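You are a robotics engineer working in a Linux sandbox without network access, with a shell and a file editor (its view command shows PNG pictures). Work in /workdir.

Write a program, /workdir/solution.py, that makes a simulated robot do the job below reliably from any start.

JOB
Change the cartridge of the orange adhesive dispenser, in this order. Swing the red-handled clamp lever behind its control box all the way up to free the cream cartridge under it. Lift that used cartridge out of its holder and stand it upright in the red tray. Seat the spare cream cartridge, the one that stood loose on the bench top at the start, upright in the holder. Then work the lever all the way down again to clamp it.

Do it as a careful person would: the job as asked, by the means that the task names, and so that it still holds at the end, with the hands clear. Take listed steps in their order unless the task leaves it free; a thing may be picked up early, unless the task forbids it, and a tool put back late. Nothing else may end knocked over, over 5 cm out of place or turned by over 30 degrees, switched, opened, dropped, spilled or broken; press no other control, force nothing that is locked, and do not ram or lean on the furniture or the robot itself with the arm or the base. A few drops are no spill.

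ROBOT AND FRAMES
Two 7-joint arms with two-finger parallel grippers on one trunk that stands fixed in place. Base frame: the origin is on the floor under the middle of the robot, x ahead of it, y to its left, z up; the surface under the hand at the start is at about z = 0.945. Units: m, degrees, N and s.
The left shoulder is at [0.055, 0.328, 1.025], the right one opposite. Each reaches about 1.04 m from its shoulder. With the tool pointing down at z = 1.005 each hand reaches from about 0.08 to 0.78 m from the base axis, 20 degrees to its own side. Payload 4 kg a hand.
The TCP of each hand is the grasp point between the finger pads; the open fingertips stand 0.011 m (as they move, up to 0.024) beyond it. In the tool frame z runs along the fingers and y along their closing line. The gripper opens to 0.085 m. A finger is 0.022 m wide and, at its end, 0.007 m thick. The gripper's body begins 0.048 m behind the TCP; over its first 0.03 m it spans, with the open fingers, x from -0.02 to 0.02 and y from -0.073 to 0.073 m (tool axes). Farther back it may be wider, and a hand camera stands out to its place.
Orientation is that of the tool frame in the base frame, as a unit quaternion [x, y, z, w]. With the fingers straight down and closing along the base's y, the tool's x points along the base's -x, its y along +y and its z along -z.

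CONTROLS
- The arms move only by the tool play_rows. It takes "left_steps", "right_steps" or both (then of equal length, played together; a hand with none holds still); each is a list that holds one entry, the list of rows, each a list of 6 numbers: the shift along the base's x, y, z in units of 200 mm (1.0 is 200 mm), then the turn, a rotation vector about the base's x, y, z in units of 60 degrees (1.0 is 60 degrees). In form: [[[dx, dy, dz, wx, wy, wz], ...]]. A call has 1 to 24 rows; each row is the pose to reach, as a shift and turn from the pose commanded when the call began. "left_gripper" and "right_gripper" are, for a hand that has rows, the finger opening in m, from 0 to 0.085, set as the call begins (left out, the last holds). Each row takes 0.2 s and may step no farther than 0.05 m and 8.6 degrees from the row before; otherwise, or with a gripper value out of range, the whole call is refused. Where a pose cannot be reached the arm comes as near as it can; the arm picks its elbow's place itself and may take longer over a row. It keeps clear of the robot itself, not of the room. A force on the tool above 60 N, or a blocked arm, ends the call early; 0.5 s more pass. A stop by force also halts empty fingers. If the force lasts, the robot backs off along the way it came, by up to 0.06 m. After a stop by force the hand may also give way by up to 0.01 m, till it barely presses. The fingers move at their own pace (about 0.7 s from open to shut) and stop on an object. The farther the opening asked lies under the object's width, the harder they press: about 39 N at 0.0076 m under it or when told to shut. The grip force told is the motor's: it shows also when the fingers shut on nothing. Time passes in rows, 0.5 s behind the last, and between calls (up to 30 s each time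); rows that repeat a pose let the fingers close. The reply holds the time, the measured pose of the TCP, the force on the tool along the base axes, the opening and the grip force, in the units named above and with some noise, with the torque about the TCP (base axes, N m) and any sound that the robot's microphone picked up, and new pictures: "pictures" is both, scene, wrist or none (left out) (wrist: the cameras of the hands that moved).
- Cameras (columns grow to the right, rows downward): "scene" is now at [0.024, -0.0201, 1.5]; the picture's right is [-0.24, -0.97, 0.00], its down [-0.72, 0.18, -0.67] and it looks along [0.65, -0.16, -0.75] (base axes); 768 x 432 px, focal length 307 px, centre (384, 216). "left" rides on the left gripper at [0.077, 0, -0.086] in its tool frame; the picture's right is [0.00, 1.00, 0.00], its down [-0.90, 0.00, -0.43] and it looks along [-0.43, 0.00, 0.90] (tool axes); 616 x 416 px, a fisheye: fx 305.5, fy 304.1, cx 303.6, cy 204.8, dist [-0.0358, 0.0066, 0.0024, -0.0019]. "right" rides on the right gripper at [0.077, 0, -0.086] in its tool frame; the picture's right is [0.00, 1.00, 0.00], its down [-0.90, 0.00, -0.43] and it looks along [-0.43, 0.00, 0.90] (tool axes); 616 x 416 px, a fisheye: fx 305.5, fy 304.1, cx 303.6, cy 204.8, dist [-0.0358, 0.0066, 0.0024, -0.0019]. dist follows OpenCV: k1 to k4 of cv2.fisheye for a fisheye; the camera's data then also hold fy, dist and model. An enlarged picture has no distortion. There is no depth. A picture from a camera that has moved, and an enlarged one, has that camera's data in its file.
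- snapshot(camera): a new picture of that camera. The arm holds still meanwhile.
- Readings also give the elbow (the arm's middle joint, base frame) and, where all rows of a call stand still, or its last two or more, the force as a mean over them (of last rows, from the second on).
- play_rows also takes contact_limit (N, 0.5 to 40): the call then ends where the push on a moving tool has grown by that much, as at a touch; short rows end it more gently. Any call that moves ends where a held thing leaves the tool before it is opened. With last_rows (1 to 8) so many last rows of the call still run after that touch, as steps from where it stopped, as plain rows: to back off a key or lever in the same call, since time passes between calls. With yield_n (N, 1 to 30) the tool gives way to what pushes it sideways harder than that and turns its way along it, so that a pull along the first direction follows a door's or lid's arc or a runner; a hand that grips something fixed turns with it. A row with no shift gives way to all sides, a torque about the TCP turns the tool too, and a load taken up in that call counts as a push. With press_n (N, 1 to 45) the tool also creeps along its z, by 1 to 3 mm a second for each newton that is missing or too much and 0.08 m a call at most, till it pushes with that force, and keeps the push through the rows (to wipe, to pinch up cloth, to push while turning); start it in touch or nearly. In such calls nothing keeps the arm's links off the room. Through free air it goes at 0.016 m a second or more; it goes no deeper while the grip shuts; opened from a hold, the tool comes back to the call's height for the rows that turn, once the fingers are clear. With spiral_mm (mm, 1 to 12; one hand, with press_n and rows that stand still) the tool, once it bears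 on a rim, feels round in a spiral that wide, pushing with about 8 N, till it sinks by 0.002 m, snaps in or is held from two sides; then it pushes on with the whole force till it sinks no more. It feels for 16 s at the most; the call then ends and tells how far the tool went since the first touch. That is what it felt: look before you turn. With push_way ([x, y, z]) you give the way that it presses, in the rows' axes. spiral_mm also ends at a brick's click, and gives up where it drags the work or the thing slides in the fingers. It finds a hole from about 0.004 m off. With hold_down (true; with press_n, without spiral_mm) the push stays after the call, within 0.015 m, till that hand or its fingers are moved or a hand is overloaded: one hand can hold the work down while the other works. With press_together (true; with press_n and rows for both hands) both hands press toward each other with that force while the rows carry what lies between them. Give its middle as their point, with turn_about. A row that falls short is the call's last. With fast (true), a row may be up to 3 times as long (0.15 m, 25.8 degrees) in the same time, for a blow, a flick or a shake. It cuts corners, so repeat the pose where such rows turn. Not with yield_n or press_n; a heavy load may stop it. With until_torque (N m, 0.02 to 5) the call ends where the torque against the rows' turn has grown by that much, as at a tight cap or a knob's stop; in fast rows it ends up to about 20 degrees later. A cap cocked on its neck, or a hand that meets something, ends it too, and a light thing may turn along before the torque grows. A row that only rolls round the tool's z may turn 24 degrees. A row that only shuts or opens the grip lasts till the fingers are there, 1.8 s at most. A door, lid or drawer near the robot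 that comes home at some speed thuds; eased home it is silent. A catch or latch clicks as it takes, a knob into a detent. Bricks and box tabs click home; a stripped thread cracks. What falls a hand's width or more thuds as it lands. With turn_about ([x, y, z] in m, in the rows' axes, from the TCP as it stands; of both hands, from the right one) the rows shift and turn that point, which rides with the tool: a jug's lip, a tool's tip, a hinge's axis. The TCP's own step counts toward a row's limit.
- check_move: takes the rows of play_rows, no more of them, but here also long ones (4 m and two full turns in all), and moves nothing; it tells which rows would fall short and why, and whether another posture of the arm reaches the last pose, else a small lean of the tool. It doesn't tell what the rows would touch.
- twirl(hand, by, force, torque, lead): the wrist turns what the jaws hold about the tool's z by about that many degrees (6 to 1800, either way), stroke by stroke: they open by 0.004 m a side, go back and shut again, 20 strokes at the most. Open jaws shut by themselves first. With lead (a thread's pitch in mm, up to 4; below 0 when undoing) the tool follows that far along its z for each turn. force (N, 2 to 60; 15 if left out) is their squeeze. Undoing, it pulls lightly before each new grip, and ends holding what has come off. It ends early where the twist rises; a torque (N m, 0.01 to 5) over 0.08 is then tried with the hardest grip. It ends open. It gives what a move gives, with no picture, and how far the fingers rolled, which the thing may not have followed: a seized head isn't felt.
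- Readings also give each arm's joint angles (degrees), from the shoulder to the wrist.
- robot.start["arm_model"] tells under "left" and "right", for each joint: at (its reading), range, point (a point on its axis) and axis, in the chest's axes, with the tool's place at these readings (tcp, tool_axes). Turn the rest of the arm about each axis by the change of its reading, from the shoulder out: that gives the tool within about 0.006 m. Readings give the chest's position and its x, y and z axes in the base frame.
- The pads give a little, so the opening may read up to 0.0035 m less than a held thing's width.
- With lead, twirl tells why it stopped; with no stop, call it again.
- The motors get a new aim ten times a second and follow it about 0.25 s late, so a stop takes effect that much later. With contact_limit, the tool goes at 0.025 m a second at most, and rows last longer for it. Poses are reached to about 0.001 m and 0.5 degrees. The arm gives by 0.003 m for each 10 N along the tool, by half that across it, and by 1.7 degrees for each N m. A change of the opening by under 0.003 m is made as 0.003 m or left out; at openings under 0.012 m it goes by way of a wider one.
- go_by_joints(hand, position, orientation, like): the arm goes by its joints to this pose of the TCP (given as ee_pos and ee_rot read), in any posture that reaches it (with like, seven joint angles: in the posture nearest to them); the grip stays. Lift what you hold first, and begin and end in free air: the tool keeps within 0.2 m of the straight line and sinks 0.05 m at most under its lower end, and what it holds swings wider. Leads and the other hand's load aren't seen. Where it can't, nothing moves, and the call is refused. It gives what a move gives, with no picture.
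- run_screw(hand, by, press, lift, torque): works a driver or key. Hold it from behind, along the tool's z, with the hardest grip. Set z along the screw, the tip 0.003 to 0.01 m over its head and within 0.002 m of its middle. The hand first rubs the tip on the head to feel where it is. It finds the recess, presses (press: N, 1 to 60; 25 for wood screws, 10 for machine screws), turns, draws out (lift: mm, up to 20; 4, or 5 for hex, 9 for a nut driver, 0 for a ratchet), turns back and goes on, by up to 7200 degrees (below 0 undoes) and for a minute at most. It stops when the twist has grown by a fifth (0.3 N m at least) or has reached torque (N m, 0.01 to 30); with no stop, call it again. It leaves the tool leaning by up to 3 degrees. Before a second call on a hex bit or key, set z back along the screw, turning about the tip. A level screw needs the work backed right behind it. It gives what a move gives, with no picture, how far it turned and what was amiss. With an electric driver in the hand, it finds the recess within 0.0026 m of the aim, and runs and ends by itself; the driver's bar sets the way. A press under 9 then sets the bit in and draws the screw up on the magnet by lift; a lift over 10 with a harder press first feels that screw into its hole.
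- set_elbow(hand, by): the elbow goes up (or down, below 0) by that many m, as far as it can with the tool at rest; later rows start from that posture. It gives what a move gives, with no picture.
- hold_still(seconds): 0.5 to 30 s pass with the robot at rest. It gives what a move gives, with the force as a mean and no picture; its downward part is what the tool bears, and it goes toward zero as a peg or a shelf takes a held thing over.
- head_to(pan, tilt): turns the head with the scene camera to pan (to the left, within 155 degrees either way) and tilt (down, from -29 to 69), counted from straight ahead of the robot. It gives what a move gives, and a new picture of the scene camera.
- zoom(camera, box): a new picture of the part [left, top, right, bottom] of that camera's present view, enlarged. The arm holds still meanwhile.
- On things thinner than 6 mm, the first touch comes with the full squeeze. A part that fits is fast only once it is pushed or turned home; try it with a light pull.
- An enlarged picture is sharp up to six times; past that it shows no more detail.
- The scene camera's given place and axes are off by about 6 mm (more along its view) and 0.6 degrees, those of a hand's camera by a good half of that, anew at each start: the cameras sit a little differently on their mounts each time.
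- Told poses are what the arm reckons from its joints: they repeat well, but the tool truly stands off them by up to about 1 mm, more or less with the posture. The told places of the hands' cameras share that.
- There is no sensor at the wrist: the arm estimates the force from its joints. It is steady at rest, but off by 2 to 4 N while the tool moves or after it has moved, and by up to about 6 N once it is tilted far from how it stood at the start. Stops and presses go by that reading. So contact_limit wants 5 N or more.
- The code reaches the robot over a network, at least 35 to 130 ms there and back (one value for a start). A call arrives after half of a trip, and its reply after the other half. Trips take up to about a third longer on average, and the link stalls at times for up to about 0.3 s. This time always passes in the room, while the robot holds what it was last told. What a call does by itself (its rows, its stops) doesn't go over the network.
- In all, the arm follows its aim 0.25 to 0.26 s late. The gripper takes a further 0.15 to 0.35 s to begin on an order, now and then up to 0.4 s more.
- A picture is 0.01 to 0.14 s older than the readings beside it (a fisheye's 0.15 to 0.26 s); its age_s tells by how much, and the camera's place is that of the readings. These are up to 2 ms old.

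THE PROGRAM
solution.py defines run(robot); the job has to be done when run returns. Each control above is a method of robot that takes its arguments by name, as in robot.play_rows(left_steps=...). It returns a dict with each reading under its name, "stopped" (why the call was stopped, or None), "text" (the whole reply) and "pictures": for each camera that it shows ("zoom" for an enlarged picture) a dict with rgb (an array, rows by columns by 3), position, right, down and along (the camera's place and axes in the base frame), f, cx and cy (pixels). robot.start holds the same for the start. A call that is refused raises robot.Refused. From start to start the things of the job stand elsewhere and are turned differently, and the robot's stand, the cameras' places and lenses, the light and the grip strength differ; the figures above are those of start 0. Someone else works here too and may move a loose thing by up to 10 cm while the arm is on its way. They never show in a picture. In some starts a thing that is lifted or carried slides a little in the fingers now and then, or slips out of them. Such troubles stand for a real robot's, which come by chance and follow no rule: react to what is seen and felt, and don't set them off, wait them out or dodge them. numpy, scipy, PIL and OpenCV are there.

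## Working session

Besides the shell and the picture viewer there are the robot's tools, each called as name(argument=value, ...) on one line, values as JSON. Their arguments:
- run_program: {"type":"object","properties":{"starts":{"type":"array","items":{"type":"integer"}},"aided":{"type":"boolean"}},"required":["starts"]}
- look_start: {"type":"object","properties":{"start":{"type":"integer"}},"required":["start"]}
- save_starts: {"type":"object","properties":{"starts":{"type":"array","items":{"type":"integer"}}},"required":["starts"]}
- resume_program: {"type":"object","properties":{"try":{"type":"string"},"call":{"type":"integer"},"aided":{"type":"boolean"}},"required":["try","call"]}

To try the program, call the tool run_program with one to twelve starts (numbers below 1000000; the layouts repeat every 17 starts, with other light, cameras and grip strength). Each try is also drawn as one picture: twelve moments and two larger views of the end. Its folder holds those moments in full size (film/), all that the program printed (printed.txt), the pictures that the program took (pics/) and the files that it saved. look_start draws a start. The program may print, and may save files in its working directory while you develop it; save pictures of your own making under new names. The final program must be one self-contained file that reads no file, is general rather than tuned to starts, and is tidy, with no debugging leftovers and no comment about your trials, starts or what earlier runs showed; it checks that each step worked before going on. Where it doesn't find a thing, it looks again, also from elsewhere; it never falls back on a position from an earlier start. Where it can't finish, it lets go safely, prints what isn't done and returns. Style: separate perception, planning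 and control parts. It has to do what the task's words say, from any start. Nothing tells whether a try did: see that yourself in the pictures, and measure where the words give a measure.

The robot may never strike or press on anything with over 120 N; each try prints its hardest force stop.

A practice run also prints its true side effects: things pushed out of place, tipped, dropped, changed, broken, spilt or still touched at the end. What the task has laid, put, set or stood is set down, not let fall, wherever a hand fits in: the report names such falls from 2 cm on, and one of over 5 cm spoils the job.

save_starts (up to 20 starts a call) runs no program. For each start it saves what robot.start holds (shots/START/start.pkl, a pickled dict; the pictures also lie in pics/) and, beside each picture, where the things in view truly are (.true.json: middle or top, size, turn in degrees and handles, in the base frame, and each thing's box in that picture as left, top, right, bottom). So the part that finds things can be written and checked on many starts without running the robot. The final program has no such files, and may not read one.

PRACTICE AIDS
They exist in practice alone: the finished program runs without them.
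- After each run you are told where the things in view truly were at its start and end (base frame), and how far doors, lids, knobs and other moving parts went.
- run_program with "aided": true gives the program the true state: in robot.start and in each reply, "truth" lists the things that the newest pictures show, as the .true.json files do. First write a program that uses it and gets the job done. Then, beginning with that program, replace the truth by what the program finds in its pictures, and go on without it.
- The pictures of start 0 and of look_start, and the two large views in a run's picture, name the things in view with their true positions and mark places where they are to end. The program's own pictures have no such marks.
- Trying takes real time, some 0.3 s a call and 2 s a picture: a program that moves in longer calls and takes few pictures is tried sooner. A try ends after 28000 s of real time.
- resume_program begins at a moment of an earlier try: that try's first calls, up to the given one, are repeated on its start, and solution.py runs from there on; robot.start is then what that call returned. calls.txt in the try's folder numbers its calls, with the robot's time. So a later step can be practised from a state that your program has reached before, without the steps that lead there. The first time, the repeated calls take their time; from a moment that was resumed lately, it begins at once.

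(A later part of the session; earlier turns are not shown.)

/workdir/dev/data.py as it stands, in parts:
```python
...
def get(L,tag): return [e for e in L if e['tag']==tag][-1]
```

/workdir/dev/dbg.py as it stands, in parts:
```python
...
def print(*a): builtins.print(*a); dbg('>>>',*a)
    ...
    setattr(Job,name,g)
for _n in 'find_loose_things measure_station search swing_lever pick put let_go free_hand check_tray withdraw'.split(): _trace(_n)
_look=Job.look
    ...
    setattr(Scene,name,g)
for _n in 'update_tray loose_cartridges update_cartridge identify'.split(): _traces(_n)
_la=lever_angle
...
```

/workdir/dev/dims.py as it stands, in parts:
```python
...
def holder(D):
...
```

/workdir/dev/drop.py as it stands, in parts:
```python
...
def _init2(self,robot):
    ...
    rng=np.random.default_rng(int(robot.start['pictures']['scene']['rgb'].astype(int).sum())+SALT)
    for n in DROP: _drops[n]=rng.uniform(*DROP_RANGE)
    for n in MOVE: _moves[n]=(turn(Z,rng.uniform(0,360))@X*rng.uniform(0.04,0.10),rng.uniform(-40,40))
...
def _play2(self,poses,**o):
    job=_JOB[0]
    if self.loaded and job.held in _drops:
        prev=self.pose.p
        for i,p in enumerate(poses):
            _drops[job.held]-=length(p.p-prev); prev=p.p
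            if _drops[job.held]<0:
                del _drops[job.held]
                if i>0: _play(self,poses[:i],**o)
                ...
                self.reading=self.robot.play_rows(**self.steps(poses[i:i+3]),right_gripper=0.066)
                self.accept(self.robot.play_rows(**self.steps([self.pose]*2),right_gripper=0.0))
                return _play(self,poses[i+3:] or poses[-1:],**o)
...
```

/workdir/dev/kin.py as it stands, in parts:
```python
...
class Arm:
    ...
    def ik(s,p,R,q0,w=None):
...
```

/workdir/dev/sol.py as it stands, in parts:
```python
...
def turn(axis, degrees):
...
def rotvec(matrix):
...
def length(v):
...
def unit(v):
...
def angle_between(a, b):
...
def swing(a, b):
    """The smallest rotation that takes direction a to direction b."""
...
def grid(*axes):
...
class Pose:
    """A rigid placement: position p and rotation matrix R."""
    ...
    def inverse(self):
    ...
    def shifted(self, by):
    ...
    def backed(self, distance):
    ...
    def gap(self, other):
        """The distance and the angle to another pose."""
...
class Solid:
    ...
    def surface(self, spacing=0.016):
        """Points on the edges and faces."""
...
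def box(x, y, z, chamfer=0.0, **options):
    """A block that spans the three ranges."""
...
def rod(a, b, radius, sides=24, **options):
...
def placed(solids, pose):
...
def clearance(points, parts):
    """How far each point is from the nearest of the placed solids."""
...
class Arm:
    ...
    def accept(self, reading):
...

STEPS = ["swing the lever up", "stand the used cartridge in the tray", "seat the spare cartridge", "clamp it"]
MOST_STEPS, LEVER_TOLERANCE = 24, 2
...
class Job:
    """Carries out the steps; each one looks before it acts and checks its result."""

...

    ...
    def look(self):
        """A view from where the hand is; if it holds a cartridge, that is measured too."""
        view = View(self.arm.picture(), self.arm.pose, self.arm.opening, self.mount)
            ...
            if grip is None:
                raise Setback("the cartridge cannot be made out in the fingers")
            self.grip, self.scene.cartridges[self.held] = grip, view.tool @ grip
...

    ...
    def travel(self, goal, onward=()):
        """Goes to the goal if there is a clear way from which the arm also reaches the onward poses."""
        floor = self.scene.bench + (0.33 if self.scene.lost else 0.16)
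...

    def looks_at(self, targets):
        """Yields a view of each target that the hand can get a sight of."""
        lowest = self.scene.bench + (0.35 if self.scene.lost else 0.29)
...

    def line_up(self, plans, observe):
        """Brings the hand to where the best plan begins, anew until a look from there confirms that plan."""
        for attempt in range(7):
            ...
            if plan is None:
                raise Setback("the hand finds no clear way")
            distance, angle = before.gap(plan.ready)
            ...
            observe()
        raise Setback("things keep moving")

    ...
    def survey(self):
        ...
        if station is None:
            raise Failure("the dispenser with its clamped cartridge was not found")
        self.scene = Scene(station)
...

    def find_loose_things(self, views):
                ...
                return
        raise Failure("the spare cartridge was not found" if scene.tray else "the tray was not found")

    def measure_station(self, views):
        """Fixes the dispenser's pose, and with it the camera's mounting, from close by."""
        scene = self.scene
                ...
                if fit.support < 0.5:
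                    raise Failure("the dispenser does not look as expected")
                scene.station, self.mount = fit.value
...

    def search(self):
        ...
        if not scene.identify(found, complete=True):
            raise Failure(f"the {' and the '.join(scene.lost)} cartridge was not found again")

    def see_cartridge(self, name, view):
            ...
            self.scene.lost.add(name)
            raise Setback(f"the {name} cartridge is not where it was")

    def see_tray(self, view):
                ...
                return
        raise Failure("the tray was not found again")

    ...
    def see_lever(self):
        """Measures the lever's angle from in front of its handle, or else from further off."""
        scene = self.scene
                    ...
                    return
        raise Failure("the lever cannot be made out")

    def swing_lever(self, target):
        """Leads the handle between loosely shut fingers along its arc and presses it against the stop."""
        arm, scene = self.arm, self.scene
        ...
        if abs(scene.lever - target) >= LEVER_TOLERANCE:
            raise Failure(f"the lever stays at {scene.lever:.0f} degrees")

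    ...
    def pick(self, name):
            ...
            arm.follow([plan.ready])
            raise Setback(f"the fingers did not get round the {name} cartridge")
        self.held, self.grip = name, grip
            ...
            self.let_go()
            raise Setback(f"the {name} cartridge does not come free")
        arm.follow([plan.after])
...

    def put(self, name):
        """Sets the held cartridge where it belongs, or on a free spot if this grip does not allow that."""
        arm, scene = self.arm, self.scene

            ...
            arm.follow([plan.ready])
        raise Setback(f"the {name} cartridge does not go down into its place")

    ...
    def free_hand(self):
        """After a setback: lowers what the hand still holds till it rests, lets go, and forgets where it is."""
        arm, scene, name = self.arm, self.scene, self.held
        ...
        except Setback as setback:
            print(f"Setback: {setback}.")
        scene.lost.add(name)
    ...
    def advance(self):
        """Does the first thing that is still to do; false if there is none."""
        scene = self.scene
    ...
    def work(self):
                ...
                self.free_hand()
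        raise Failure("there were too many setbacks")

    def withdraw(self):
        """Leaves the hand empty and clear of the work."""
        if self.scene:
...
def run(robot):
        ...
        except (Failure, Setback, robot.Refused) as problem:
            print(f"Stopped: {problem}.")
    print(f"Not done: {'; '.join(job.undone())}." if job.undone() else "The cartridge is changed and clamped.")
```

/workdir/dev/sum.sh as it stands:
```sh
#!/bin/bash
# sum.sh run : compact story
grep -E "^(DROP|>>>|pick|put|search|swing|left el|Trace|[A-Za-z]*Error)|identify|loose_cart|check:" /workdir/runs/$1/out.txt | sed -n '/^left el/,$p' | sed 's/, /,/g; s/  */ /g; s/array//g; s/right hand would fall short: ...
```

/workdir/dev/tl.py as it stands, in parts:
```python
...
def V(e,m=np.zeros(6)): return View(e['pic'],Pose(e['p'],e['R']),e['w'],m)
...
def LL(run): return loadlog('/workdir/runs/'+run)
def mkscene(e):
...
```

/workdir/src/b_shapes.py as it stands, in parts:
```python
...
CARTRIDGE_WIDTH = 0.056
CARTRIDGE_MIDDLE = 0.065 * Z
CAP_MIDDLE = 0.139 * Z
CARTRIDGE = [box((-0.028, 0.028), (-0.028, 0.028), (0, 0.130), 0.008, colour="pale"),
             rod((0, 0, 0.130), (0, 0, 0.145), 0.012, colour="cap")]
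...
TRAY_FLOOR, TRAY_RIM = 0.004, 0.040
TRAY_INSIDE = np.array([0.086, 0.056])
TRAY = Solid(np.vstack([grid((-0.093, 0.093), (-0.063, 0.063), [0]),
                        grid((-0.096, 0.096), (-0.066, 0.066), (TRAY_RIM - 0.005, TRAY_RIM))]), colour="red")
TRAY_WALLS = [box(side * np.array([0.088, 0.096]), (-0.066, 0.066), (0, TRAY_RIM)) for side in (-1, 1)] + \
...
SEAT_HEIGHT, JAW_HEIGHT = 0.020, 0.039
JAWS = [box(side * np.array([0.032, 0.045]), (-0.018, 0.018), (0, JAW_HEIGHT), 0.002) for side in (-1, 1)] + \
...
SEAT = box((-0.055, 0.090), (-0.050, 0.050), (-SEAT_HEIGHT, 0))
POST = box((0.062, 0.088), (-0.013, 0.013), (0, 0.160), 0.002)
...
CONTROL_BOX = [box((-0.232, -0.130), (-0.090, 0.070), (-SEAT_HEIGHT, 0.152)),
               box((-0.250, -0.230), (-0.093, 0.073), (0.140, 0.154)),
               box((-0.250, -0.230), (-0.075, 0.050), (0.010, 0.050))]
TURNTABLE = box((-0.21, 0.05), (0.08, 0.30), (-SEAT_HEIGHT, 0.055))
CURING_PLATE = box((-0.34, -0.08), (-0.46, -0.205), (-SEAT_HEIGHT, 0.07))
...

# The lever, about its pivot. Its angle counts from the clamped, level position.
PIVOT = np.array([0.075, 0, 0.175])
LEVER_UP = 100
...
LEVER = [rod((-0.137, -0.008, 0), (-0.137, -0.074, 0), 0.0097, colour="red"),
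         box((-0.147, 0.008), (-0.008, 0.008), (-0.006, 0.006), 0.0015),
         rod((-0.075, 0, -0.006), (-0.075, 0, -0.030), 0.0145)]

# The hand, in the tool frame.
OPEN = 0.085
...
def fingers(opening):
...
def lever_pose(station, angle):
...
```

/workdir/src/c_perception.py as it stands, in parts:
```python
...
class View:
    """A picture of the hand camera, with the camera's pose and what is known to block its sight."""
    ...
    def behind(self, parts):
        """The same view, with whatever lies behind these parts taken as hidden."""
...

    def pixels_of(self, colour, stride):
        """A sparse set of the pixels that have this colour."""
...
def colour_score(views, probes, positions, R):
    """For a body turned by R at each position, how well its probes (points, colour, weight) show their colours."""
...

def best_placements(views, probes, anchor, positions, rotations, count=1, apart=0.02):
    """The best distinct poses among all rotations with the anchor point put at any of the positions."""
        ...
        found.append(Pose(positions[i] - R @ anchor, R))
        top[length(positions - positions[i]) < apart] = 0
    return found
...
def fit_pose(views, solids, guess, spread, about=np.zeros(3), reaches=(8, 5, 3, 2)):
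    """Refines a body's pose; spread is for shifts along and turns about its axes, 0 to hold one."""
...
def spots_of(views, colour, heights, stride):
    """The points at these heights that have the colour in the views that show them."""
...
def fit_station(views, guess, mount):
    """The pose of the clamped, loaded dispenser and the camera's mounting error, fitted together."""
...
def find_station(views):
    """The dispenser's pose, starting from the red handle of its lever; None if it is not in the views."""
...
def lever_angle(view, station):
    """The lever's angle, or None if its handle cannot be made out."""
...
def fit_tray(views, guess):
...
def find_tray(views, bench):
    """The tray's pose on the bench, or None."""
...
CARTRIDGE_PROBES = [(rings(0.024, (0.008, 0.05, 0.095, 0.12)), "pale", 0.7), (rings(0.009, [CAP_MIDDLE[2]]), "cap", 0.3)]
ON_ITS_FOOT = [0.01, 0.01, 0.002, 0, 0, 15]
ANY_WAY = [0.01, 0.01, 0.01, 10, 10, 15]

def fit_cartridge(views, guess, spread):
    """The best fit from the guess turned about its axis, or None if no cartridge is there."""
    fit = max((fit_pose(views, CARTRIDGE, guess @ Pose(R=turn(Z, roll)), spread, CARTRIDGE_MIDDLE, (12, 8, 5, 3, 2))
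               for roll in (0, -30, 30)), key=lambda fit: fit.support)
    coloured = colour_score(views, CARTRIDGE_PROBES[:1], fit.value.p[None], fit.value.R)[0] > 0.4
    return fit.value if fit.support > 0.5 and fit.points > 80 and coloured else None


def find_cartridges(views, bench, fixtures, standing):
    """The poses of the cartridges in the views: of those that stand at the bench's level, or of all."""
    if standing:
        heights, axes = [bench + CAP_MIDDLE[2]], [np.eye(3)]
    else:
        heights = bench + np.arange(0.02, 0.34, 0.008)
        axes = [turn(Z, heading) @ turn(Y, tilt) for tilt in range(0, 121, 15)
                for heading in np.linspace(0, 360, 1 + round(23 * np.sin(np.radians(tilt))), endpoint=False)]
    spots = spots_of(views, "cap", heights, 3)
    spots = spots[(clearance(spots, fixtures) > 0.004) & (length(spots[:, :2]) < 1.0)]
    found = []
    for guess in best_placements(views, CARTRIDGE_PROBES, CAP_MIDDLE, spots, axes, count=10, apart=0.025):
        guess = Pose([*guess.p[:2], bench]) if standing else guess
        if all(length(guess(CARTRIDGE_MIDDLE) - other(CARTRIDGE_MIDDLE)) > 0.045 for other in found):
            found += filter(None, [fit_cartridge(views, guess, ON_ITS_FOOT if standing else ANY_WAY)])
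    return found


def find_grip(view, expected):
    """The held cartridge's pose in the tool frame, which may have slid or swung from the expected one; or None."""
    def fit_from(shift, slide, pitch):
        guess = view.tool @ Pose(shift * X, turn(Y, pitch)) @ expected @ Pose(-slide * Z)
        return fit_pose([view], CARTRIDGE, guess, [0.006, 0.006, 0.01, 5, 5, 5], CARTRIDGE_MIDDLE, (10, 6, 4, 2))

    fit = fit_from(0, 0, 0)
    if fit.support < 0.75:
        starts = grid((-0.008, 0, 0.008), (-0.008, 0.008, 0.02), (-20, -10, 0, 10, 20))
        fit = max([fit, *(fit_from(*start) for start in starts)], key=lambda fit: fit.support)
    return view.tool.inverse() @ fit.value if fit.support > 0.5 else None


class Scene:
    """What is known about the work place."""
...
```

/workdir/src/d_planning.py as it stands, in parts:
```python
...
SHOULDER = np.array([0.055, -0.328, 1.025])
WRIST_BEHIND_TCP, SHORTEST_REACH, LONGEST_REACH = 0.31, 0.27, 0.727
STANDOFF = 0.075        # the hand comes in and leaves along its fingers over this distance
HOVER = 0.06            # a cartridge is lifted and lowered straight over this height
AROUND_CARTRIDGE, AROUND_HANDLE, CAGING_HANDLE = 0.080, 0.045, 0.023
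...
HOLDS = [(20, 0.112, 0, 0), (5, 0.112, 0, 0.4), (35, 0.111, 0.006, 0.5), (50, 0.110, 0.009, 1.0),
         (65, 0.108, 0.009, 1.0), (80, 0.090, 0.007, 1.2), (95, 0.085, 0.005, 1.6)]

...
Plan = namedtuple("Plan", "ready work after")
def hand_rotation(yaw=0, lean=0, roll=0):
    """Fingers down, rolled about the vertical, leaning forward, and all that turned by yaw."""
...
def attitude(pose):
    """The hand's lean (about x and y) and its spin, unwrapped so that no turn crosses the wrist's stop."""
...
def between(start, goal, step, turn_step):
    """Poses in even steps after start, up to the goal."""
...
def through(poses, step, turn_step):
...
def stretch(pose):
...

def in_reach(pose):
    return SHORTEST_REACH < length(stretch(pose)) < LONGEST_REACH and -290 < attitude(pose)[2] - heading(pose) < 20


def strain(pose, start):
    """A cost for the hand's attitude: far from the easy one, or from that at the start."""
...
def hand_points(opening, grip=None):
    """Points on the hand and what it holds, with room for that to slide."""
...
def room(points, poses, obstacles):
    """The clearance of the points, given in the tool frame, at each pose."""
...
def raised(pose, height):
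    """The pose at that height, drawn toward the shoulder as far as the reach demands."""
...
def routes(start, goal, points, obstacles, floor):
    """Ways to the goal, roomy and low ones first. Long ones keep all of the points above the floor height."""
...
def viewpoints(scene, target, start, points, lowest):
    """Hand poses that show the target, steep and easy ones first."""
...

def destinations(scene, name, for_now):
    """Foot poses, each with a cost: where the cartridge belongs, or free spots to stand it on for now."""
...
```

```bash
cd /workdir/src; python - <<'E'
p='b_shapes.py'; s=open(p).read()
a=s.index('TURNTABLE = box'); b=s.index('# The lever, about its pivot')
s=s[:a]+'''TURNTABLE = [box((-0.21, 0.08), (0.08, 0.30), (-SEAT_HEIGHT, 0.040)),
             rod((-0.10, 0.19, 0.040), (-0.10, 0.19, 0.056), 0.085)]
CURING_PLATE = box((-0.34, -0.08), (-0.46, -0.205), (-SEAT_HEIGHT, 0.07))
KEEP_OUT = [box((-0.09, 0.075), (0.165, 0.215), (0.15, 0.35)),      # nozzle
            box((0.040, 0.075), (0.175, 0.205), (0, 0.15)),         # its stand
            box((0.06, 0.15), (0.02, 0.20), (0.14, 0.35)),          # hose
            box((-0.36, -0.34), (-0.29, -0.23), (0, 0.045)),        # dial of the curing plate
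            box((-0.60, 0.30), (-1.0, 1.0), (-0.2, -SEAT_HEIGHT)),  # bench
            box((0.19, 0.30), (-1.0, 1.0), (0, 1.0)),               # wall
            box((-0.30, 0.19), (0.55, 1.0), (0, 0.30)),             # equipment to the left
            box((-0.30, 0.19), (-1.0, -0.46), (0, 0.20))]           # stock to the right
FREE_BENCH = grid((-0.42, -0.37, -0.32), np.arange(-0.12, 0.40, 0.05), [-SEAT_HEIGHT])

'''+s[b:]
s=s.replace('''# The hand, in the tool frame.''','''# The robot's trunk and left shoulder, in the base frame.
TRUNK = [rod((0, 0, 0.6), (0, 0, 1.6), 0.08, sides=12, spacing=0.1),
         rod((0.055, 0.328, 0.6), (0.055, 0.328, 1.1), 0.06, sides=12, spacing=0.1)]

# The hand, in the tool frame.''')
open(p,'w').write(s)

p='c_perception.py'; s=open(p).read()
a=s.index('def fit_cartridge('); 
s=s[:a]+'''def fit_cartridge(views, guess, spread):
    """The best fit from the guess turned about its axis, or None if no cartridge is there."""
    fit = max((fit_pose(views, CARTRIDGE, guess @ Pose(R=turn(Z, roll)), spread, CARTRIDGE_MIDDLE, (12, 8, 5, 3, 2))
               for roll in (0, -30, 30)), key=lambda fit: fit.support)
    coloured = colour_score(views, CARTRIDGE_PROBES[:1], fit.value.p[None], fit.value.R)[0] > 0.4
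    return fit if fit.support > 0.5 and fit.points > 80 and coloured else None


def apart(one, other):
    """The distance between the middles of two cartridges."""
    return length(one(CARTRIDGE_MIDDLE) - other(CARTRIDGE_MIDDLE))


def find_cartridges(views, bench, fixtures, standing):
    """The poses of the cartridges in the views, clearest first: of those that stand on the bench, or of all."""
    if standing:
        heights, axes = [bench + CAP_MIDDLE[2]], [np.eye(3)]
    else:
        heights = bench + np.arange(0.02, 0.34, 0.008)
        axes = [turn(Z, heading) @ turn(Y, tilt) for tilt in range(0, 136, 15)
                for heading in np.linspace(0, 360, 1 + round(23 * np.sin(np.radians(tilt))), endpoint=False)]
    spots = spots_of(views, "cap", heights, 3)
    spots = spots[(clearance(spots, fixtures) > 0.004) & (length(spots[:, :2]) < 1.0)]
    guesses = best_placements(views, CARTRIDGE_PROBES, CAP_MIDDLE, spots, axes, count=10, spacing=0.025)
    fits = [fit_cartridge(views, Pose([*guess.p[:2], bench]), ON_ITS_FOOT) if standing
            else fit_cartridge(views, guess, ANY_WAY) for guess in guesses]
    found = []
    for pose in (fit.value for fit in sorted(filter(None, fits), key=lambda fit: -fit.support)):
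        body = pose(CARTRIDGE[0].edge_points)
        fits_in = body[:, 2].min() > bench - 0.012 and clearance(body, fixtures).min() > -0.012
        if fits_in and all(clearance(body, placed(CARTRIDGE, other)).min() > -0.008 and apart(pose, other) > 0.045
                           for other in found):
            found.append(upright_if_nearly(pose))
    return found


def upright_if_nearly(pose):
    return Pose(pose.p, swing(pose.R[:, 2], Z) @ pose.R) if pose.tilt < 4 else pose


def find_grip(view, expected):
    """The held cartridge's pose in the tool frame, which may have slid or swung from the expected one; or None."""
    def fit_from(shift, slide, pitch):
        guess = view.tool @ Pose(shift * X, turn(Y, pitch)) @ expected @ Pose(-slide * Z)
        return fit_pose([view], CARTRIDGE, guess, [0.006, 0.006, 0.01, 5, 5, 5], CARTRIDGE_MIDDLE, (10, 6, 4, 2))

    fit = fit_from(0, 0, 0)
    if fit.support < 0.75:
        starts = grid((-0.008, 0, 0.008), (-0.008, 0.008, 0.02), (-20, -10, 0, 10, 20))
        other = max((fit_from(*start) for start in starts), key=lambda fit: fit.support)
        fit = other if other.support > fit.support + 0.08 else fit
    return view.tool.inverse() @ fit.value if fit.support > 0.5 else None


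class Scene:
    """What is known about the work place."""

    def __init__(self, station):
        self.station, self.lever, self.tray = station, 0.0, None
        self.cartridges = {"used": station}
        self.lost = set()

    @property
    def bench(self):
        return self.station.p[2] - SEAT_HEIGHT

    def housings(self):
        return placed([*CONTROL_BOX, *TURNTABLE, CURING_PLATE], self.station)

    def pockets(self):
        return placed(JAWS, self.station) + (placed(TRAY_WALLS, self.tray) if self.tray else [])

    def known_cartridges(self, without=None):
        return [part for name, pose in self.cartridges.items() if name != without and name not in self.lost
                for part in placed(CARTRIDGE, pose)]

    def obstacles(self, without=None):
        return (self.housings() + self.pockets() + self.known_cartridges(without) + placed(TRUNK, Pose())
                + placed([SEAT, POST, *KEEP_OUT], self.station) + placed(LEVER, lever_pose(self.station, self.lever)))

    def in_place(self, name):
        """Whether the used cartridge stands in the tray, or the spare one in the holder."""
        pose = self.cartridges[name]
        if name in self.lost or pose.tilt > 5:
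            return False
        if name == "spare":
            return bool(np.all(np.abs(self.station.inverse()(pose.p)) < 0.008))
        foot = self.tray.inverse()(pose.p)
        return bool(np.all(np.abs(foot[:2]) < TRAY_INSIDE - 0.02) and abs(foot[2] - TRAY_FLOOR) < 0.01)

    def update_tray(self, views):
        """Measures the tray anew, where it was or elsewhere in plain sight; tells whether it was seen."""
        tray = (self.tray and fit_tray(views, self.tray)) or find_tray(views, self.bench)
        seen = tray is not None and any(view.faces(tray.p) for view in views)
        self.tray = tray if seen else self.tray
        return seen

    def new_cartridges(self, views, standing, without=None, besides=()):
        """The cartridges in the views, other than the known ones and those at the poses besides."""
        known = self.known_cartridges(without) + [part for pose in besides for part in placed(CARTRIDGE, pose)]
        views = [view.behind(self.pockets() + known) for view in views]
        return find_cartridges(views, self.bench, self.housings() + known, standing)

    def update_cartridge(self, name, view):
        """Measures a cartridge anew, where it was or standing near by; tells whether it was seen."""
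        old, sight = self.cartridges[name], view.behind(self.pockets() + self.known_cartridges(without=name))
        fit = fit_cartridge([sight], old, ON_ITS_FOOT if old.tilt < 1e-3 else ANY_WAY)
        poses = [fit.value] if fit else self.new_cartridges([view], standing=True, without=name)
        pose = next((pose for pose in poses if apart(pose, old) < 0.13), None)
        if pose:
            self.cartridges[name] = upright_if_nearly(pose)
        return pose is not None

    def identify(self, found):
        """Takes the found cartridges for the lost ones, each for the one that was last nearest to it."""
        pairings = [dict(zip(self.lost, poses)) for poses in itertools.permutations(found, len(self.lost))]
        self.cartridges.update(min(pairings, key=lambda pairing: sum(
            length((pose.p - self.cartridges[name].p)[:2]) for name, pose in pairing.items())))
        self.lost.clear()

'''
s=s.replace('count=1, apart=0.02):','count=1, spacing=0.02):').replace('positions[i]) < apart] = 0','positions[i]) < spacing] = 0')
s=s.replace('''    def pixels_of(self''','''    def faces(self, point):
        """Whether the point is near enough, and near enough to the middle of the picture, to be seen well."""
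        sight = point - self.pose.p
        return length(sight) < 0.65 and angle_between(sight, self.pose.R[:, 2]) < 42

    def pixels_of(self''')
open(p,'w').write(s)

p='d_planning.py'; s=open(p).read()
s=s.replace('''WRIST_BEHIND_TCP, SHORTEST_REACH, LONGEST_REACH = 0.31, 0.27, 0.727
''','''UPPER_ARM, FOREARM, WRIST_BEHIND_TCP = 0.421, 0.314, 0.31
SHORTEST_REACH, LONGEST_REACH, SHARPEST_BEND = 0.27, 0.727, 114
''')
s=s.replace('''(65, 0.108, 0.009, 1.0), (80, 0.090, 0.007, 1.2), (95, 0.085, 0.005, 1.6)]''','''(65, 0.108, 0.009, 1.0), (80, 0.090, 0.007, 1.2), (95, 0.085, 0.005, 1.6),
         (110, 0.065, 0.011, 2.0), (125, 0.030, 0.014, 2.2), (145, 0.019, 0.006, 2.4)]

# Where a cartridge may be set down, in order of preference; from the last two it is picked up anew.
WHERE_IT_BELONGS, STANDING_ASIDE, LYING_ASIDE = STAGES = range(3)
ROOM_AROUND = box((-0.048, 0.048), (-0.048, 0.048), (-0.02, 0.165), spacing=0.02).surface(0.03)''')
s=s.replace('''def in_reach(pose):
    return SHORTEST_REACH < length(stretch(pose)) < LONGEST_REACH and -290 < attitude(pose)[2] - heading(pose) < 20
''','''def wrist_bend(pose):
    """The angle between the fingers and the forearm while the elbow is at its highest."""
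    span, way = length(stretch(pose)), unit(stretch(pose))
    along = (UPPER_ARM ** 2 - FOREARM ** 2 + span ** 2) / (2 * span)
    elbow = along * way + np.sqrt(max(0.0, UPPER_ARM ** 2 - along ** 2)) * unit(Z - way[2] * way)
    return angle_between(stretch(pose) - elbow, pose.R[:, 2])


def in_reach(pose):
    return (SHORTEST_REACH < length(stretch(pose)) < LONGEST_REACH and wrist_bend(pose) < SHARPEST_BEND
            and -290 < attitude(pose)[2] - heading(pose) < 20)


def retreat(pose):
    """The pose drawn back along the fingers, as far as the reach allows."""
    poses = (pose.backed(part * STANDOFF) for part in (1, 0.7, 0.4))
    return next((back for back in poses if length(stretch(back)) < LONGEST_REACH + 0.003), pose)
''')
a=s.index('def destinations(')
s=s[:a]+'''def destinations(scene, name, stage):
    """Poses for the cartridge at this stage, each with a cost."""
    if stage == WHERE_IT_BELONGS and name == "spare":
        return [(0, scene.station @ Pose(R=turn(Z, yaw))) for yaw in range(0, 360, 90)]
    if stage == WHERE_IT_BELONGS:
        return [(0, scene.tray @ Pose(TRAY_FLOOR * Z, turn(Z, yaw))) for yaw in range(0, 360, 10)]
    obstacles, options = scene.obstacles(without=name) + placed([TRAY], scene.tray), []
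    for spot in scene.station(FREE_BENCH):
        if stage == STANDING_ASIDE:
            poses = [Pose(spot, turn(Z, yaw)) for yaw in (0, 30, 60)]
        else:
            poses = [Pose(spot + CARTRIDGE_WIDTH / 2 * Z, turn(Z, heading(Pose(spot)) + yaw) @ turn(Y, -90))
                     @ Pose(-CARTRIDGE_MIDDLE) for yaw in (-70, -35, 0, 35, 70)]
        for pose in poses:
            if clearance(np.maximum(pose(ROOM_AROUND), [-1, -1, spot[2] + 0.015]), obstacles).min() > 0:
                cost = 2 * length((spot - scene.cartridges[name].p)[:2]) + 4 * max(0, length(spot - SHOULDER) - 0.55)
                options += [(cost, pose @ Pose(R=turn(Z, roll))) for roll in range(0, 360, 90)]
    return options


def placings(scene, name, grip, start, targets):
    """Plans to set down the cartridge, held with this grip, at one of the targets; the best first."""
    obstacles, hand = scene.obstacles(without=name), hand_points(AROUND_CARTRIDGE)
    options = [(cost, target @ grip.inverse()) for cost, target in targets]
    options = [(cost + strain(tool, start), tool) for cost, tool in options if tool.R[2, 2] < 0.1 and in_reach(tool)]
    for least, most in ((0.012, np.inf), (0.003, 0.012)):
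        for _, tool in sorted(options, key=lambda option: option[0]):
            plan = Plan(tool.shifted(HOVER * Z), tool, tool.backed(STANDOFF))
            if in_reach(plan.ready) and in_reach(plan.after) and \\
                    least < room(hand, [*plan, *through(plan, 0.03, 10)], obstacles).min() <= most:
                yield plan


def graspings(scene, name, start, tried):
    """Plans to pick up a cartridge: first those after which it can go straight to where it belongs.

    Hand poses like those that were tried before come later.
    """
    cartridge, obstacles, hand = scene.cartridges[name], scene.obstacles(without=name), hand_points(AROUND_CARTRIDGE)
    options = []
    for (slant, height, back, cost), yaw, roll in itertools.product(HOLDS, range(0, 360, 90), (0, 180)):
        tool = cartridge @ Pose(height * Z, hand_rotation(yaw, slant, roll)).backed(back)
        if tool.R[2, 2] < -0.4 and in_reach(tool) and in_reach(tool.backed(STANDOFF)):
            spare_room = room(hand, [tool.backed(part * STANDOFF) for part in (0, 0.3, 0.6, 1)], obstacles).min()
            repeats = sum(np.all(np.less(tool.gap(other), (0.02, 8))) for other in tried)
            if spare_room > 0.001:
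                options.append((repeats, cost + strain(tool, start) + 150 * max(0, 0.008 - spare_room), tool))
    for repeats, stage in itertools.product(sorted({option[0] for option in options}), STAGES):
        targets = destinations(scene, name, stage)
        for _, _, tool in sorted((option for option in options if option[0] == repeats), key=lambda option: option[1]):
            grip = tool.inverse() @ cartridge
            load = np.vstack([hand, grip(CARTRIDGE[0].surface())])
            lifts = [[tool.shifted(part * HOVER * way) for part in (0.3, 0.6, 1)] for way in (Z, -tool.R[:, 2])]
            lifts = [lift for lift in lifts if in_reach(lift[-1]) and room(load, lift, obstacles).min() > -0.004]
            if lifts and next(placings(scene, name, grip, tool, targets), None):
                yield Plan(tool.backed(STANDOFF), tool, lifts[0][-1])


'''
open(p,'w').write(s)
E
cat > e_control.py <<'E'
# ======================================================================================
# Control
# ======================================================================================

class Setback(Exception):
    """A step did not work, but a fresh attempt may."""


class Failure(Exception):
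    """The job cannot go on."""


class Arm:
    """One arm with its gripper and hand camera."""

    def __init__(self, robot, side):
        self.robot, self.side, self.reading = robot, side, robot.start
        self.loaded = False

    def read(self, name):
        return self.reading[f"{self.side}_{name}"]

    @property
    def pose(self):
        return Pose(self.read("ee_pos"), Rotation.from_quat(self.read("ee_rot")).as_matrix())

    @property
    def opening(self):
        return self.read("grip_width")

    @property
    def squeezes(self):
        return self.opening > 0.015 and self.read("finger_force") > 5

    @property
    def twisted(self):
        """Whether the elbow or the wrist has wandered far from the usual posture."""
        _, _, upper_arm, _, forearm, wrist, _ = self.read("joint angles")
        return abs(upper_arm) > 70 or abs(forearm) > 70 or wrist < 0

    def ask(self, control, **arguments):
        try:
            return getattr(self.robot, control)(**arguments)
        except self.robot.Refused as refusal:
            raise Setback(f"the robot refused ({refusal})") from None

    def order(self, control, **arguments):
        """Gives an order, keeps its readings and watches that the load stays in the fingers."""
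        self.reading = self.ask(control, **arguments)
        if self.loaded and (self.opening < CARTRIDGE_WIDTH - 0.012 or "left the tool" in (self.reading["stopped"] or "")):
            self.loaded = False
            raise Setback("the cartridge slipped out of the fingers")

    def steps(self, poses):
        """The poses as rows from where the hand is; the turns are kept continuous past half a turn."""
        rows, last = [], np.zeros(3)
        for pose in poses:
            short = rotvec(pose.R @ self.pose.R.T)
            last = min((short, short - 360 * unit(short)), key=lambda way: length(way - last))
            rows.append([*((pose.p - self.pose.p) / 0.2).tolist(), *(last / 60).tolist()])
        return {f"{self.side}_steps": [rows]}

    def reaches(self, poses):
        rows = through([self.pose, *poses], 0.06, 12)
        rows = [rows[round(i)] for i in np.linspace(0, len(rows) - 1, min(len(rows), 24))]
        return "every row is in reach" in self.ask("check_move", **self.steps(rows))["text"]

    def play(self, poses, **options):
        """Goes through closely spaced poses; tells whether it came through without a stop."""
        for first in range(0, len(poses), 20):
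            bridge = between(self.pose, poses[first], 0.04, 7)[:-1]
            if len(bridge) > 3:
                raise Setback("the arm fell behind its way")
            self.order("play_rows", **self.steps(bridge + poses[first:first + 20]), **options)
            if self.reading["stopped"]:
                return False
        return True

    def follow(self, way):
        """Moves through free air by way of these poses, and makes sure that it has arrived."""
        for _ in range(3):
            rows = []
            for start, goal in zip([self.pose, *way], way):
                rows += (rows[-1:] if start.gap(goal)[0] > 0.005 else []) + between(start, goal, 0.035, 6)
            if not self.play(rows):
                raise Setback(f"the arm was stopped ({self.reading['stopped']})")
            distance, angle = self.pose.gap(way[-1])
            if distance < 0.002 and angle < 1.2:
                return
            if distance > 0.03:
                break
            way = way[-1:]
        if distance > 0.006 or angle > 3:
            raise Setback("the arm fell short of its aim")

    def back_off(self):
        self.play(between(self.pose, retreat(self.pose), 0.025, 6))

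    def feel(self, goal, limit):
        """Moves slowly to the goal; tells whether it came there without meeting a push of that many newtons."""
        return self.play(between(self.pose, goal, 0.005, 2), contact_limit=limit)

    def set_fingers(self, opening):
        self.loaded = False
        self.order("play_rows", **self.steps([self.pose] * 2), **{f"{self.side}_gripper": opening})

    def grasp(self):
        """Shuts the fingers; tells whether they hold something as wide as a cartridge."""
        self.set_fingers(0.0)
        self.order("hold_still", seconds=0.6)
        self.loaded = self.squeezes and abs(self.opening - CARTRIDGE_WIDTH) < 0.003
        return self.loaded

    def change_posture(self, goal, like):
        quaternion = Rotation.from_matrix(goal.R).as_quat().tolist()
        self.order("go_by_joints", hand=self.side, position=goal.p.tolist(), orientation=quaternion, like=like)

    def picture(self):
        self.order("hold_still", seconds=0.5)
        return self.ask("snapshot", camera=self.side)["pictures"][self.side]


E
cat > f_job.py <<'E'
# ======================================================================================
# The job
# ======================================================================================

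STEPS = ["swing the lever up", "stand the used cartridge in the tray", "seat the spare cartridge", "clamp it"]
MOST_STEPS, LEVER_TOLERANCE = 30, 2

# Where each hand waits, with joint angles that tell the arm's posture there.
LEFT_PARKED, LEFT_POSTURE = Pose([-0.285, 0.917, 1.25], hand_rotation(120, 35, 90)), [-120, 30, 0, 40, 0, 77, -90]
HOME, HOME_POSTURE = Pose([0.35, -0.22, 1.235], hand_rotation(-10, 10)), [20, 5, 0, 80, 10, 85, 140]

# Hand poses for the first looks, and for close looks at the dispenser (in its frame).
SURVEY = [Pose([x, y, 1.22], hand_rotation(-5, lean)) for x, y, lean in
          [(0.40, -0.18, 22), (0.40, 0.0, 22), (0.38, 0.16, 22), (0.32, -0.05, 10), (0.40, -0.34, 22), (0.47, -0.15, 28)]]
CLOSE_LOOKS = [Pose([-0.09, 0, 0.28], hand_rotation(0, 28)), Pose([-0.06, -0.11, 0.28], hand_rotation(15, 30, -100))]

# Places to look at, in the dispenser's frame: the bench in front of it, and the nooks around it.
BENCH_PLACES = np.array([[-0.38, y, 0] for y in (0.20, -0.05, 0.40, -0.25, 0.08, 0.30, -0.15)])
NOOKS = np.array([[-0.06, -0.10, 0], [-0.08, 0.04, 0], [0.10, -0.05, 0], [-0.10, 0.20, 0.05], [-0.20, -0.15, 0],
                  [-0.20, -0.30, 0.07], [0.0, -0.28, 0], [-0.15, 0.38, 0], [-0.18, 0, 0.18]])
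EITHER_SIDE = np.array([-0.05 * Y, 0.05 * Y])


class Job:
    """Carries out the steps; each one looks before it acts and checks its result."""

    def __init__(self, robot):
        self.arm, self.idle_arm = Arm(robot, "right"), Arm(robot, "left")
        self.scene, self.mount = None, np.zeros(6)
        self.held, self.grip, self.tried = None, None, []
        self.surveyed, self.lever_raised, self.set_down, self.tray_checked = False, False, set(), False

    # ---- looking and getting about

    def look(self):
        """A view from where the hand is; if it holds a cartridge, that is measured too."""
        view = View(self.arm.picture(), self.arm.pose, self.arm.opening, self.mount)
        if self.held:
            grip = find_grip(view.behind(self.scene.pockets()), self.grip)
            if grip is None:
                raise Setback("the cartridge cannot be made out in the fingers")
            self.grip, self.scene.cartridges[self.held] = grip, view.tool @ grip
            view = view.behind(placed(CARTRIDGE, view.tool @ grip))
        return view.behind(self.scene.housings()) if self.scene else view

    def body(self):
        return hand_points(self.arm.opening, self.grip if self.held else None)

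    def travel(self, goal, onward=()):
        """Goes to the goal if there is a clear way from which the arm also reaches the onward poses."""
        floor = self.scene.bench + (0.33 if self.scene.lost else 0.16)
        ways = routes(self.arm.pose, goal, self.body(), self.scene.obstacles(without=self.held), floor)
        way = next((way for way in itertools.islice(ways, 3) if self.arm.reaches([*way, *onward])), None)
        if way:
            self.arm.follow(way)
        return way is not None

    def go_home(self):
        """Brings the empty hand up and back, and the arm into its usual posture."""
        if self.travel(HOME) or self.travel(raised(self.arm.pose, HOME.p[2])):
            self.arm.change_posture(HOME, HOME_POSTURE)
        else:
            self.arm.back_off()

    def looks_at(self, targets):
        """Yields a view of each target that the hand can get a sight of."""
        for target in targets:
            lowest = self.scene.bench + (0.35 if self.scene.lost else 0.29)
            poses = viewpoints(self.scene, target, self.arm.pose, self.body(), lowest)
            if any(self.travel(pose) for pose in itertools.islice(poses, 6)):
                yield self.look()

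    def line_up(self, plans_from, observe):
        """Brings the hand to where the best plan begins, anew until a look from there confirms that plan."""
        last = None
        for _ in range(7):
            plans = itertools.islice(plans_from(last.ready if last else self.arm.pose), 16)
            plan = next((plan for plan in plans if self.travel(plan.ready, plan[1:])), None)
            if plan is None:
                raise Setback("the hand finds no clear way")
            if last and np.all(np.less(plan.work.gap(last.work), (0.015, 8))):
                return plan
            last = plan
            observe()
        raise Setback("things keep moving")

    # ---- finding things

    def survey(self):
        for arm, pose, posture in [(self.idle_arm, LEFT_PARKED, LEFT_POSTURE), (self.arm, HOME, HOME_POSTURE)]:
            arm.follow([Pose([*arm.pose.p[:2], pose.p[2]], arm.pose.R)])
            arm.change_posture(pose, posture)
        self.scene, views = None, []
        for pose in SURVEY:
            self.arm.follow([pose])
            views.append(self.look())
            station = find_station(views) if len(views) > 1 else None
            if station:
                self.scene = Scene(station)
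                break
        else:
            raise Failure("the dispenser with its clamped cartridge was not found")
        views = [view.behind(self.scene.housings()) for view in views]
        self.find_loose_things(list(views))
        self.measure_station(views)
        self.surveyed = True

    def find_loose_things(self, views):
        scene = self.scene
        for view in self.looks_at(scene.station(BENCH_PLACES)):
            views.append(view)
            if not scene.update_tray([view]):
                scene.update_tray(views)
            for pose in scene.new_cartridges(views, standing=True) or scene.new_cartridges([view], standing=True):
                if apart(pose, scene.station) > 0.08:
                    scene.cartridges.setdefault("spare", pose)
            if scene.tray and "spare" in scene.cartridges:
                return
        raise Failure("the spare cartridge was not found" if scene.tray else "the tray was not found")

    def measure_station(self, views):
        """Fixes the dispenser's pose, and with it the camera's mounting, from close by."""
        scene = self.scene
        for pose in [*(scene.station @ look for look in CLOSE_LOOKS), on_handle(scene.station, 0).backed(STANDOFF)]:
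            if self.travel(raised(pose, pose.p[2])):
                views.append(self.look())
                fit = fit_station(views, scene.station, self.mount)
                if fit.support < 0.5:
                    raise Setback("the dispenser does not look as expected")
                scene.station, self.mount = fit.value
                scene.cartridges["used"] = scene.station

    def see_tray(self, views=()):
        """Measures the tray anew, from the given views or else from wherever it shows."""
        scene = self.scene
        others = self.looks_at([scene.tray.p, *scene.station(BENCH_PLACES)])
        if not any(scene.update_tray([view]) for view in itertools.chain(views, others)):
            raise Failure("the tray was not found again")

    def see_cartridge(self, name, views=()):
        """Measures a cartridge anew, from the given views or else from above; if it does not show, it is lost."""
        scene = self.scene
        others = self.looks_at(scene.cartridges[name](CARTRIDGE_MIDDLE) + EITHER_SIDE)
        if not any(scene.update_cartridge(name, view) for view in itertools.chain(views, others)):
            scene.lost.add(name)
            raise Setback(f"the {name} cartridge is not where it was")

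    def search(self):
        """Looks round for the lost cartridges, however they lie, and closely at each that shows."""
        scene, views, found = self.scene, [], []
        for name in set(scene.cartridges) - scene.lost:
            if scene.lever > LEVER_UP / 2:
                self.see_cartridge(name)
        last = np.array([*scene.cartridges[min(scene.lost)](CARTRIDGE_MIDDLE)[:2], scene.bench + 0.03])
        places = sorted(scene.station(np.vstack([BENCH_PLACES, NOOKS])), key=lambda place: length(place - last))
        for view in self.looks_at([last, *places]):
            views.append(view)
            for hint in scene.new_cartridges(views[-3:], standing=False, besides=found)[:2]:
                if len(found) < len(scene.lost):
                    close = list(self.looks_at(hint(CARTRIDGE_MIDDLE) + EITHER_SIDE))
                    found += scene.new_cartridges([*close, view], standing=False, besides=found)[:1]
            if len(found) >= len(scene.lost):
                scene.identify(found)
                return self.see_tray()
        raise Failure(f"the {' and the '.join(scene.lost)} cartridge was not found again")

    # ---- the lever

    def see_lever(self):
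        """Measures the lever's angle from in front of its handle, or else from further off."""
        scene = self.scene
        for angle, distance in [(scene.lever, STANDOFF), (scene.lever, 1.6 * STANDOFF), (LEVER_UP / 2, 2 * STANDOFF)]:
            if self.travel(on_handle(scene.station, angle).backed(distance)):
                seen = lever_angle(self.look(), scene.station)
                if seen is not None:
                    scene.lever = seen
                    return
        raise Setback("the lever cannot be made out")

    def swing_lever(self, target):
        """Leads the handle between loosely shut fingers along its arc and presses it against the stop."""
        arm, scene = self.arm, self.scene
        arm.set_fingers(AROUND_HANDLE)
        self.see_lever()
        for push in (10, 20, 30, 40):
            if abs(scene.lever - target) < LEVER_TOLERANCE:
                return
            start, way = scene.lever, np.sign(target - scene.lever)
            at_handle = on_handle(scene.station, start)
            if not self.travel(at_handle.backed(STANDOFF), [at_handle]):
                raise Setback("the hand finds no clear way to the lever")
            if arm.feel(at_handle, 12):
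                arm.set_fingers(CAGING_HANDLE)
                if arm.play([on_handle(scene.station, angle) for angle in np.arange(start, target - 6 * way, 3 * way)]):
                    arm.play([on_handle(scene.station, target + way * past) for past in range(-4, 9, 2)
                              if way * (target - start) + past > 0], contact_limit=push)
                arm.set_fingers(AROUND_HANDLE)
                scene.lever = target
            arm.back_off()
            self.see_lever()
        if abs(scene.lever - target) >= LEVER_TOLERANCE:
            raise Failure(f"the lever stays at {scene.lever:.0f} degrees")

    # ---- the cartridges

    def pick(self, name):
        arm, scene = self.arm, self.scene
        arm.set_fingers(AROUND_CARTRIDGE)
        plan = self.line_up(lambda start: graspings(scene, name, start, self.tried),
                            lambda: self.see_cartridge(name, [self.look()]))
        self.tried.append(plan.work)
        expected = plan.work.inverse() @ scene.cartridges[name]
        grip = arm.feel(plan.work, 10) and find_grip(self.look().behind(scene.pockets()), expected)
        if not grip or length(grip(0.1 * Z) - expected(0.1 * Z)) > 0.008 or not arm.grasp():
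            arm.set_fingers(AROUND_CARTRIDGE)
            arm.back_off()
            raise Setback(f"the fingers did not get round the {name} cartridge")
        self.held, self.grip = name, grip
        self.set_down.discard(name)
        if not arm.feel(plan.work.shifted((plan.after.p - plan.work.p) * 0.7), 25):
            self.let_go()
            raise Setback(f"the {name} cartridge does not come free")
        arm.follow([plan.after])
        self.look()

    def placings(self, start, stages):
        """The best few plans of each stage for the cartridge in the hand."""
        for stage in stages:
            targets = destinations(self.scene, self.held, stage)
            yield from itertools.islice(placings(self.scene, self.held, self.grip, start, targets), 5)

    def put(self, name):
        """Sets the held cartridge where it belongs, or on a free spot if this grip does not allow that."""
        arm, scene = self.arm, self.scene

        def observe():
            view = self.look()
            if name == "used" and length((view.tool.p - scene.tray.p)[:2]) < 0.08:
                self.see_tray([view])

        for _ in range(4):
            plan = self.line_up(lambda start: self.placings(start, STAGES), observe)
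            target = plan.work @ self.grip
            arm.feel(plan.work.shifted(-0.012 * Z), 8)
            self.look()
            reached = scene.cartridges[name]
            if (reached(CARTRIDGE_MIDDLE) - target(CARTRIDGE_MIDDLE))[2] < 0.005 and reached.gap(target)[1] < 8:
                self.set_down.add(name)
                self.let_go()
                return self.see_cartridge(name, [self.look()])
            arm.follow([plan.ready])
        raise Setback(f"the {name} cartridge does not go down into its place")

    def let_go(self):
        name, self.held = self.held, None
        self.scene.cartridges[name] = upright_if_nearly(self.arm.pose @ self.grip)
        self.arm.set_fingers(AROUND_CARTRIDGE)
        self.arm.back_off()

    def free_hand(self):
        """After a setback: lowers what the hand still holds till it rests, lets go, and forgets where it is."""
        arm, scene = self.arm, self.scene
        if self.held is None:
            return
        try:
            if arm.loaded:
                any(self.travel(plan.ready, [plan.work]) for plan in self.placings(arm.pose, STAGES[1:]))
            if arm.squeezes:
                arm.feel(Pose([*arm.pose.p[:2], scene.bench + 0.03], arm.pose.R), 8)
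        except Setback as setback:
            print(f"Setback: {setback}.")
        scene.lost.add(self.held)
        self.let_go()

    # ---- the whole

    def placed_well(self, name):
        return name in self.set_down and self.scene.in_place(name)

    def advance(self):
        """Does the first thing that is still to do; false if there is none."""
        scene = self.scene
        if not self.surveyed:
            self.survey()
        elif scene.lost:
            self.search()
        elif not self.placed_well("spare") and abs(scene.lever - LEVER_UP) >= LEVER_TOLERANCE:
            self.swing_lever(LEVER_UP)
        elif not (self.placed_well("used") and self.placed_well("spare")):
            self.lever_raised = True
            name = "spare" if self.placed_well("used") else "used"
            self.pick(name)
            self.put(name)
        elif abs(scene.lever) >= LEVER_TOLERANCE:
            self.swing_lever(0)
        elif not self.tray_checked:
            self.see_tray()
            self.see_cartridge("used", [self.look()])
            self.tray_checked = True
        else:
            return False
        return True

    def work(self):
        upset = False
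        for _ in range(MOST_STEPS):
            try:
                if self.scene and (upset or self.arm.twisted):
                    self.free_hand()
                    self.go_home()
                upset = False
                if not self.advance():
                    return
            except Setback as setback:
                print(f"Setback: {setback}.")
                upset = True
        raise Failure("there were too many setbacks")

    def withdraw(self):
        """Leaves the hand empty and clear of the work."""
        if self.scene:
            self.free_hand()
            self.go_home()

    def undone(self):
        done = [self.lever_raised, self.placed_well("used"), self.placed_well("spare"),
                self.placed_well("spare") and abs(self.scene.lever) < LEVER_TOLERANCE]
        return [step for step, finished in zip(STEPS, done) if not finished]


def run(robot):
    job = Job(robot)
    for part in (job.work, job.withdraw):
        try:
            part()
        except (Failure, Setback) as problem:
            print(f"Stopped: {problem}.")
    print(f"Not done: {'; '.join(job.undone())}." if job.undone() else "The cartridge is changed and clamped.")
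E
cd ../dev
sed -i "s/let_go free_hand check_tray withdraw/let_go free_hand go_home withdraw/; s/update_tray loose_cartridges update_cartridge identify/update_tray new_cartridges update_cartridge identify/" dbg.py; sed -i 's/loose_cart/new_cart/' sum.sh
python - <<'E'
s=open('drop.py').read()
s=s.replace("for n in DROP: _drops[n]=rng.uniform(*DROP_RANGE)","for n in DROP: _drops.setdefault(n,[]).append(rng.uniform(*DROP_RANGE))")
s=s.replace("job.held in _drops:","_drops.get(job.held):").replace("_drops[job.held]-=","_drops[job.held][0]-=").replace("if _drops[job.held]<0:","if _drops[job.held][0]<0:").replace("del _drops[job.held]","del _drops[job.held][0]")
s=s.replace("self.accept(self.robot.play_rows(**self.steps([self.pose]*2),right_gripper=0.0))","self.order('play_rows',**self.steps([self.pose]*2),right_gripper=0.0)")
open('drop.py','w').write(s)
E
cat > cfg.py <<'E'

SALT=0; DROP=['used','spare']; DROP_RANGE=(0.03,0.75); MOVE=[]; MOST_STEPS=24
E
python build.py dbg.py cfg.py drop.py; python - <<'E'
from tl import *
pts=box((-0.028,0.028),(-0.028,0.028),(0,0.130),spacing=0.0005).edge_points
for sl,h,b,c in HOLDS:
    q=Pose(h*Z,hand_rotation(0,sl)).backed(b).inverse()(pts); print(sl,round(-q[abs(q[:,0])<0.02][:,2].min(),4),end='; ')
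from kin import Arm as KA
st=pickle.load(open('../shots/0/start.pkl','rb')); A=KA(st,'left'); print(A.ik(LEFT_PARKED.p,LEFT_PARKED.R,LEFT_POSTURE)); print(KA(st,'right').ik(HOME.p,HOME.R,HOME_POSTURE))
for run,idx,name in (('010_start36',(-3,-2,-1),'used'),('010_start46',(-3,-2,-1),'spare')):
    L=LL(run); e=L[-1]; sc=mkscene(e); sc.lost={name}
    t=time.time(); f=sc.new_cartridges([V(L[i],e['mount']).behind(sc.housings()) for i in idx],False); print([(p(.0725*Z),p.tilt) for p in f],time.time()-t)
    sc.identify(f); t=time.time()
    for p in itertools.islice(graspings(sc,name,HOME,[]),4):
        g=p.work.inverse()@sc.cartridges[name]
        print(attitude(p.work).round(),round(angle_between(g.R[:,2],-Z)),[next((attitude(q.work).round() for q in placings(sc,name,g,p.work,destinations(sc,name,s))),None) for s in STAGES],round(time.time()-t,1))
E
```

```text
20 0.0264; 5 0.0198; 35 0.0256; 50 0.0253; 65 0.0257; 80 0.0249; 95 0.0248; 110 0.026; 125 0.0261; 145 0.0256; (array([-120.8128,   30.0126,   -0.0775,   38.6715,   -0.4069,   76.3198,   90.7249]), np.float64(0.00017950811754194852))
(array([ 26.4148,  -4.6743,  -0.0107,  76.9592,   5.9963,  99.5838, 144.9944]), np.float64(1.2298753127026885e-05))
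[(array([0.4141, 0.2714, 0.8875]), 90.08017068756567)] 1.9297568798065186
[ 16.  12. -55.] 110 [None, None, array([  7.,  19., -19.])] 0.9
[(array([ 0.6526, -0.017 ,  0.9485]), 90.26862430080759)] 3.215074300765991
```

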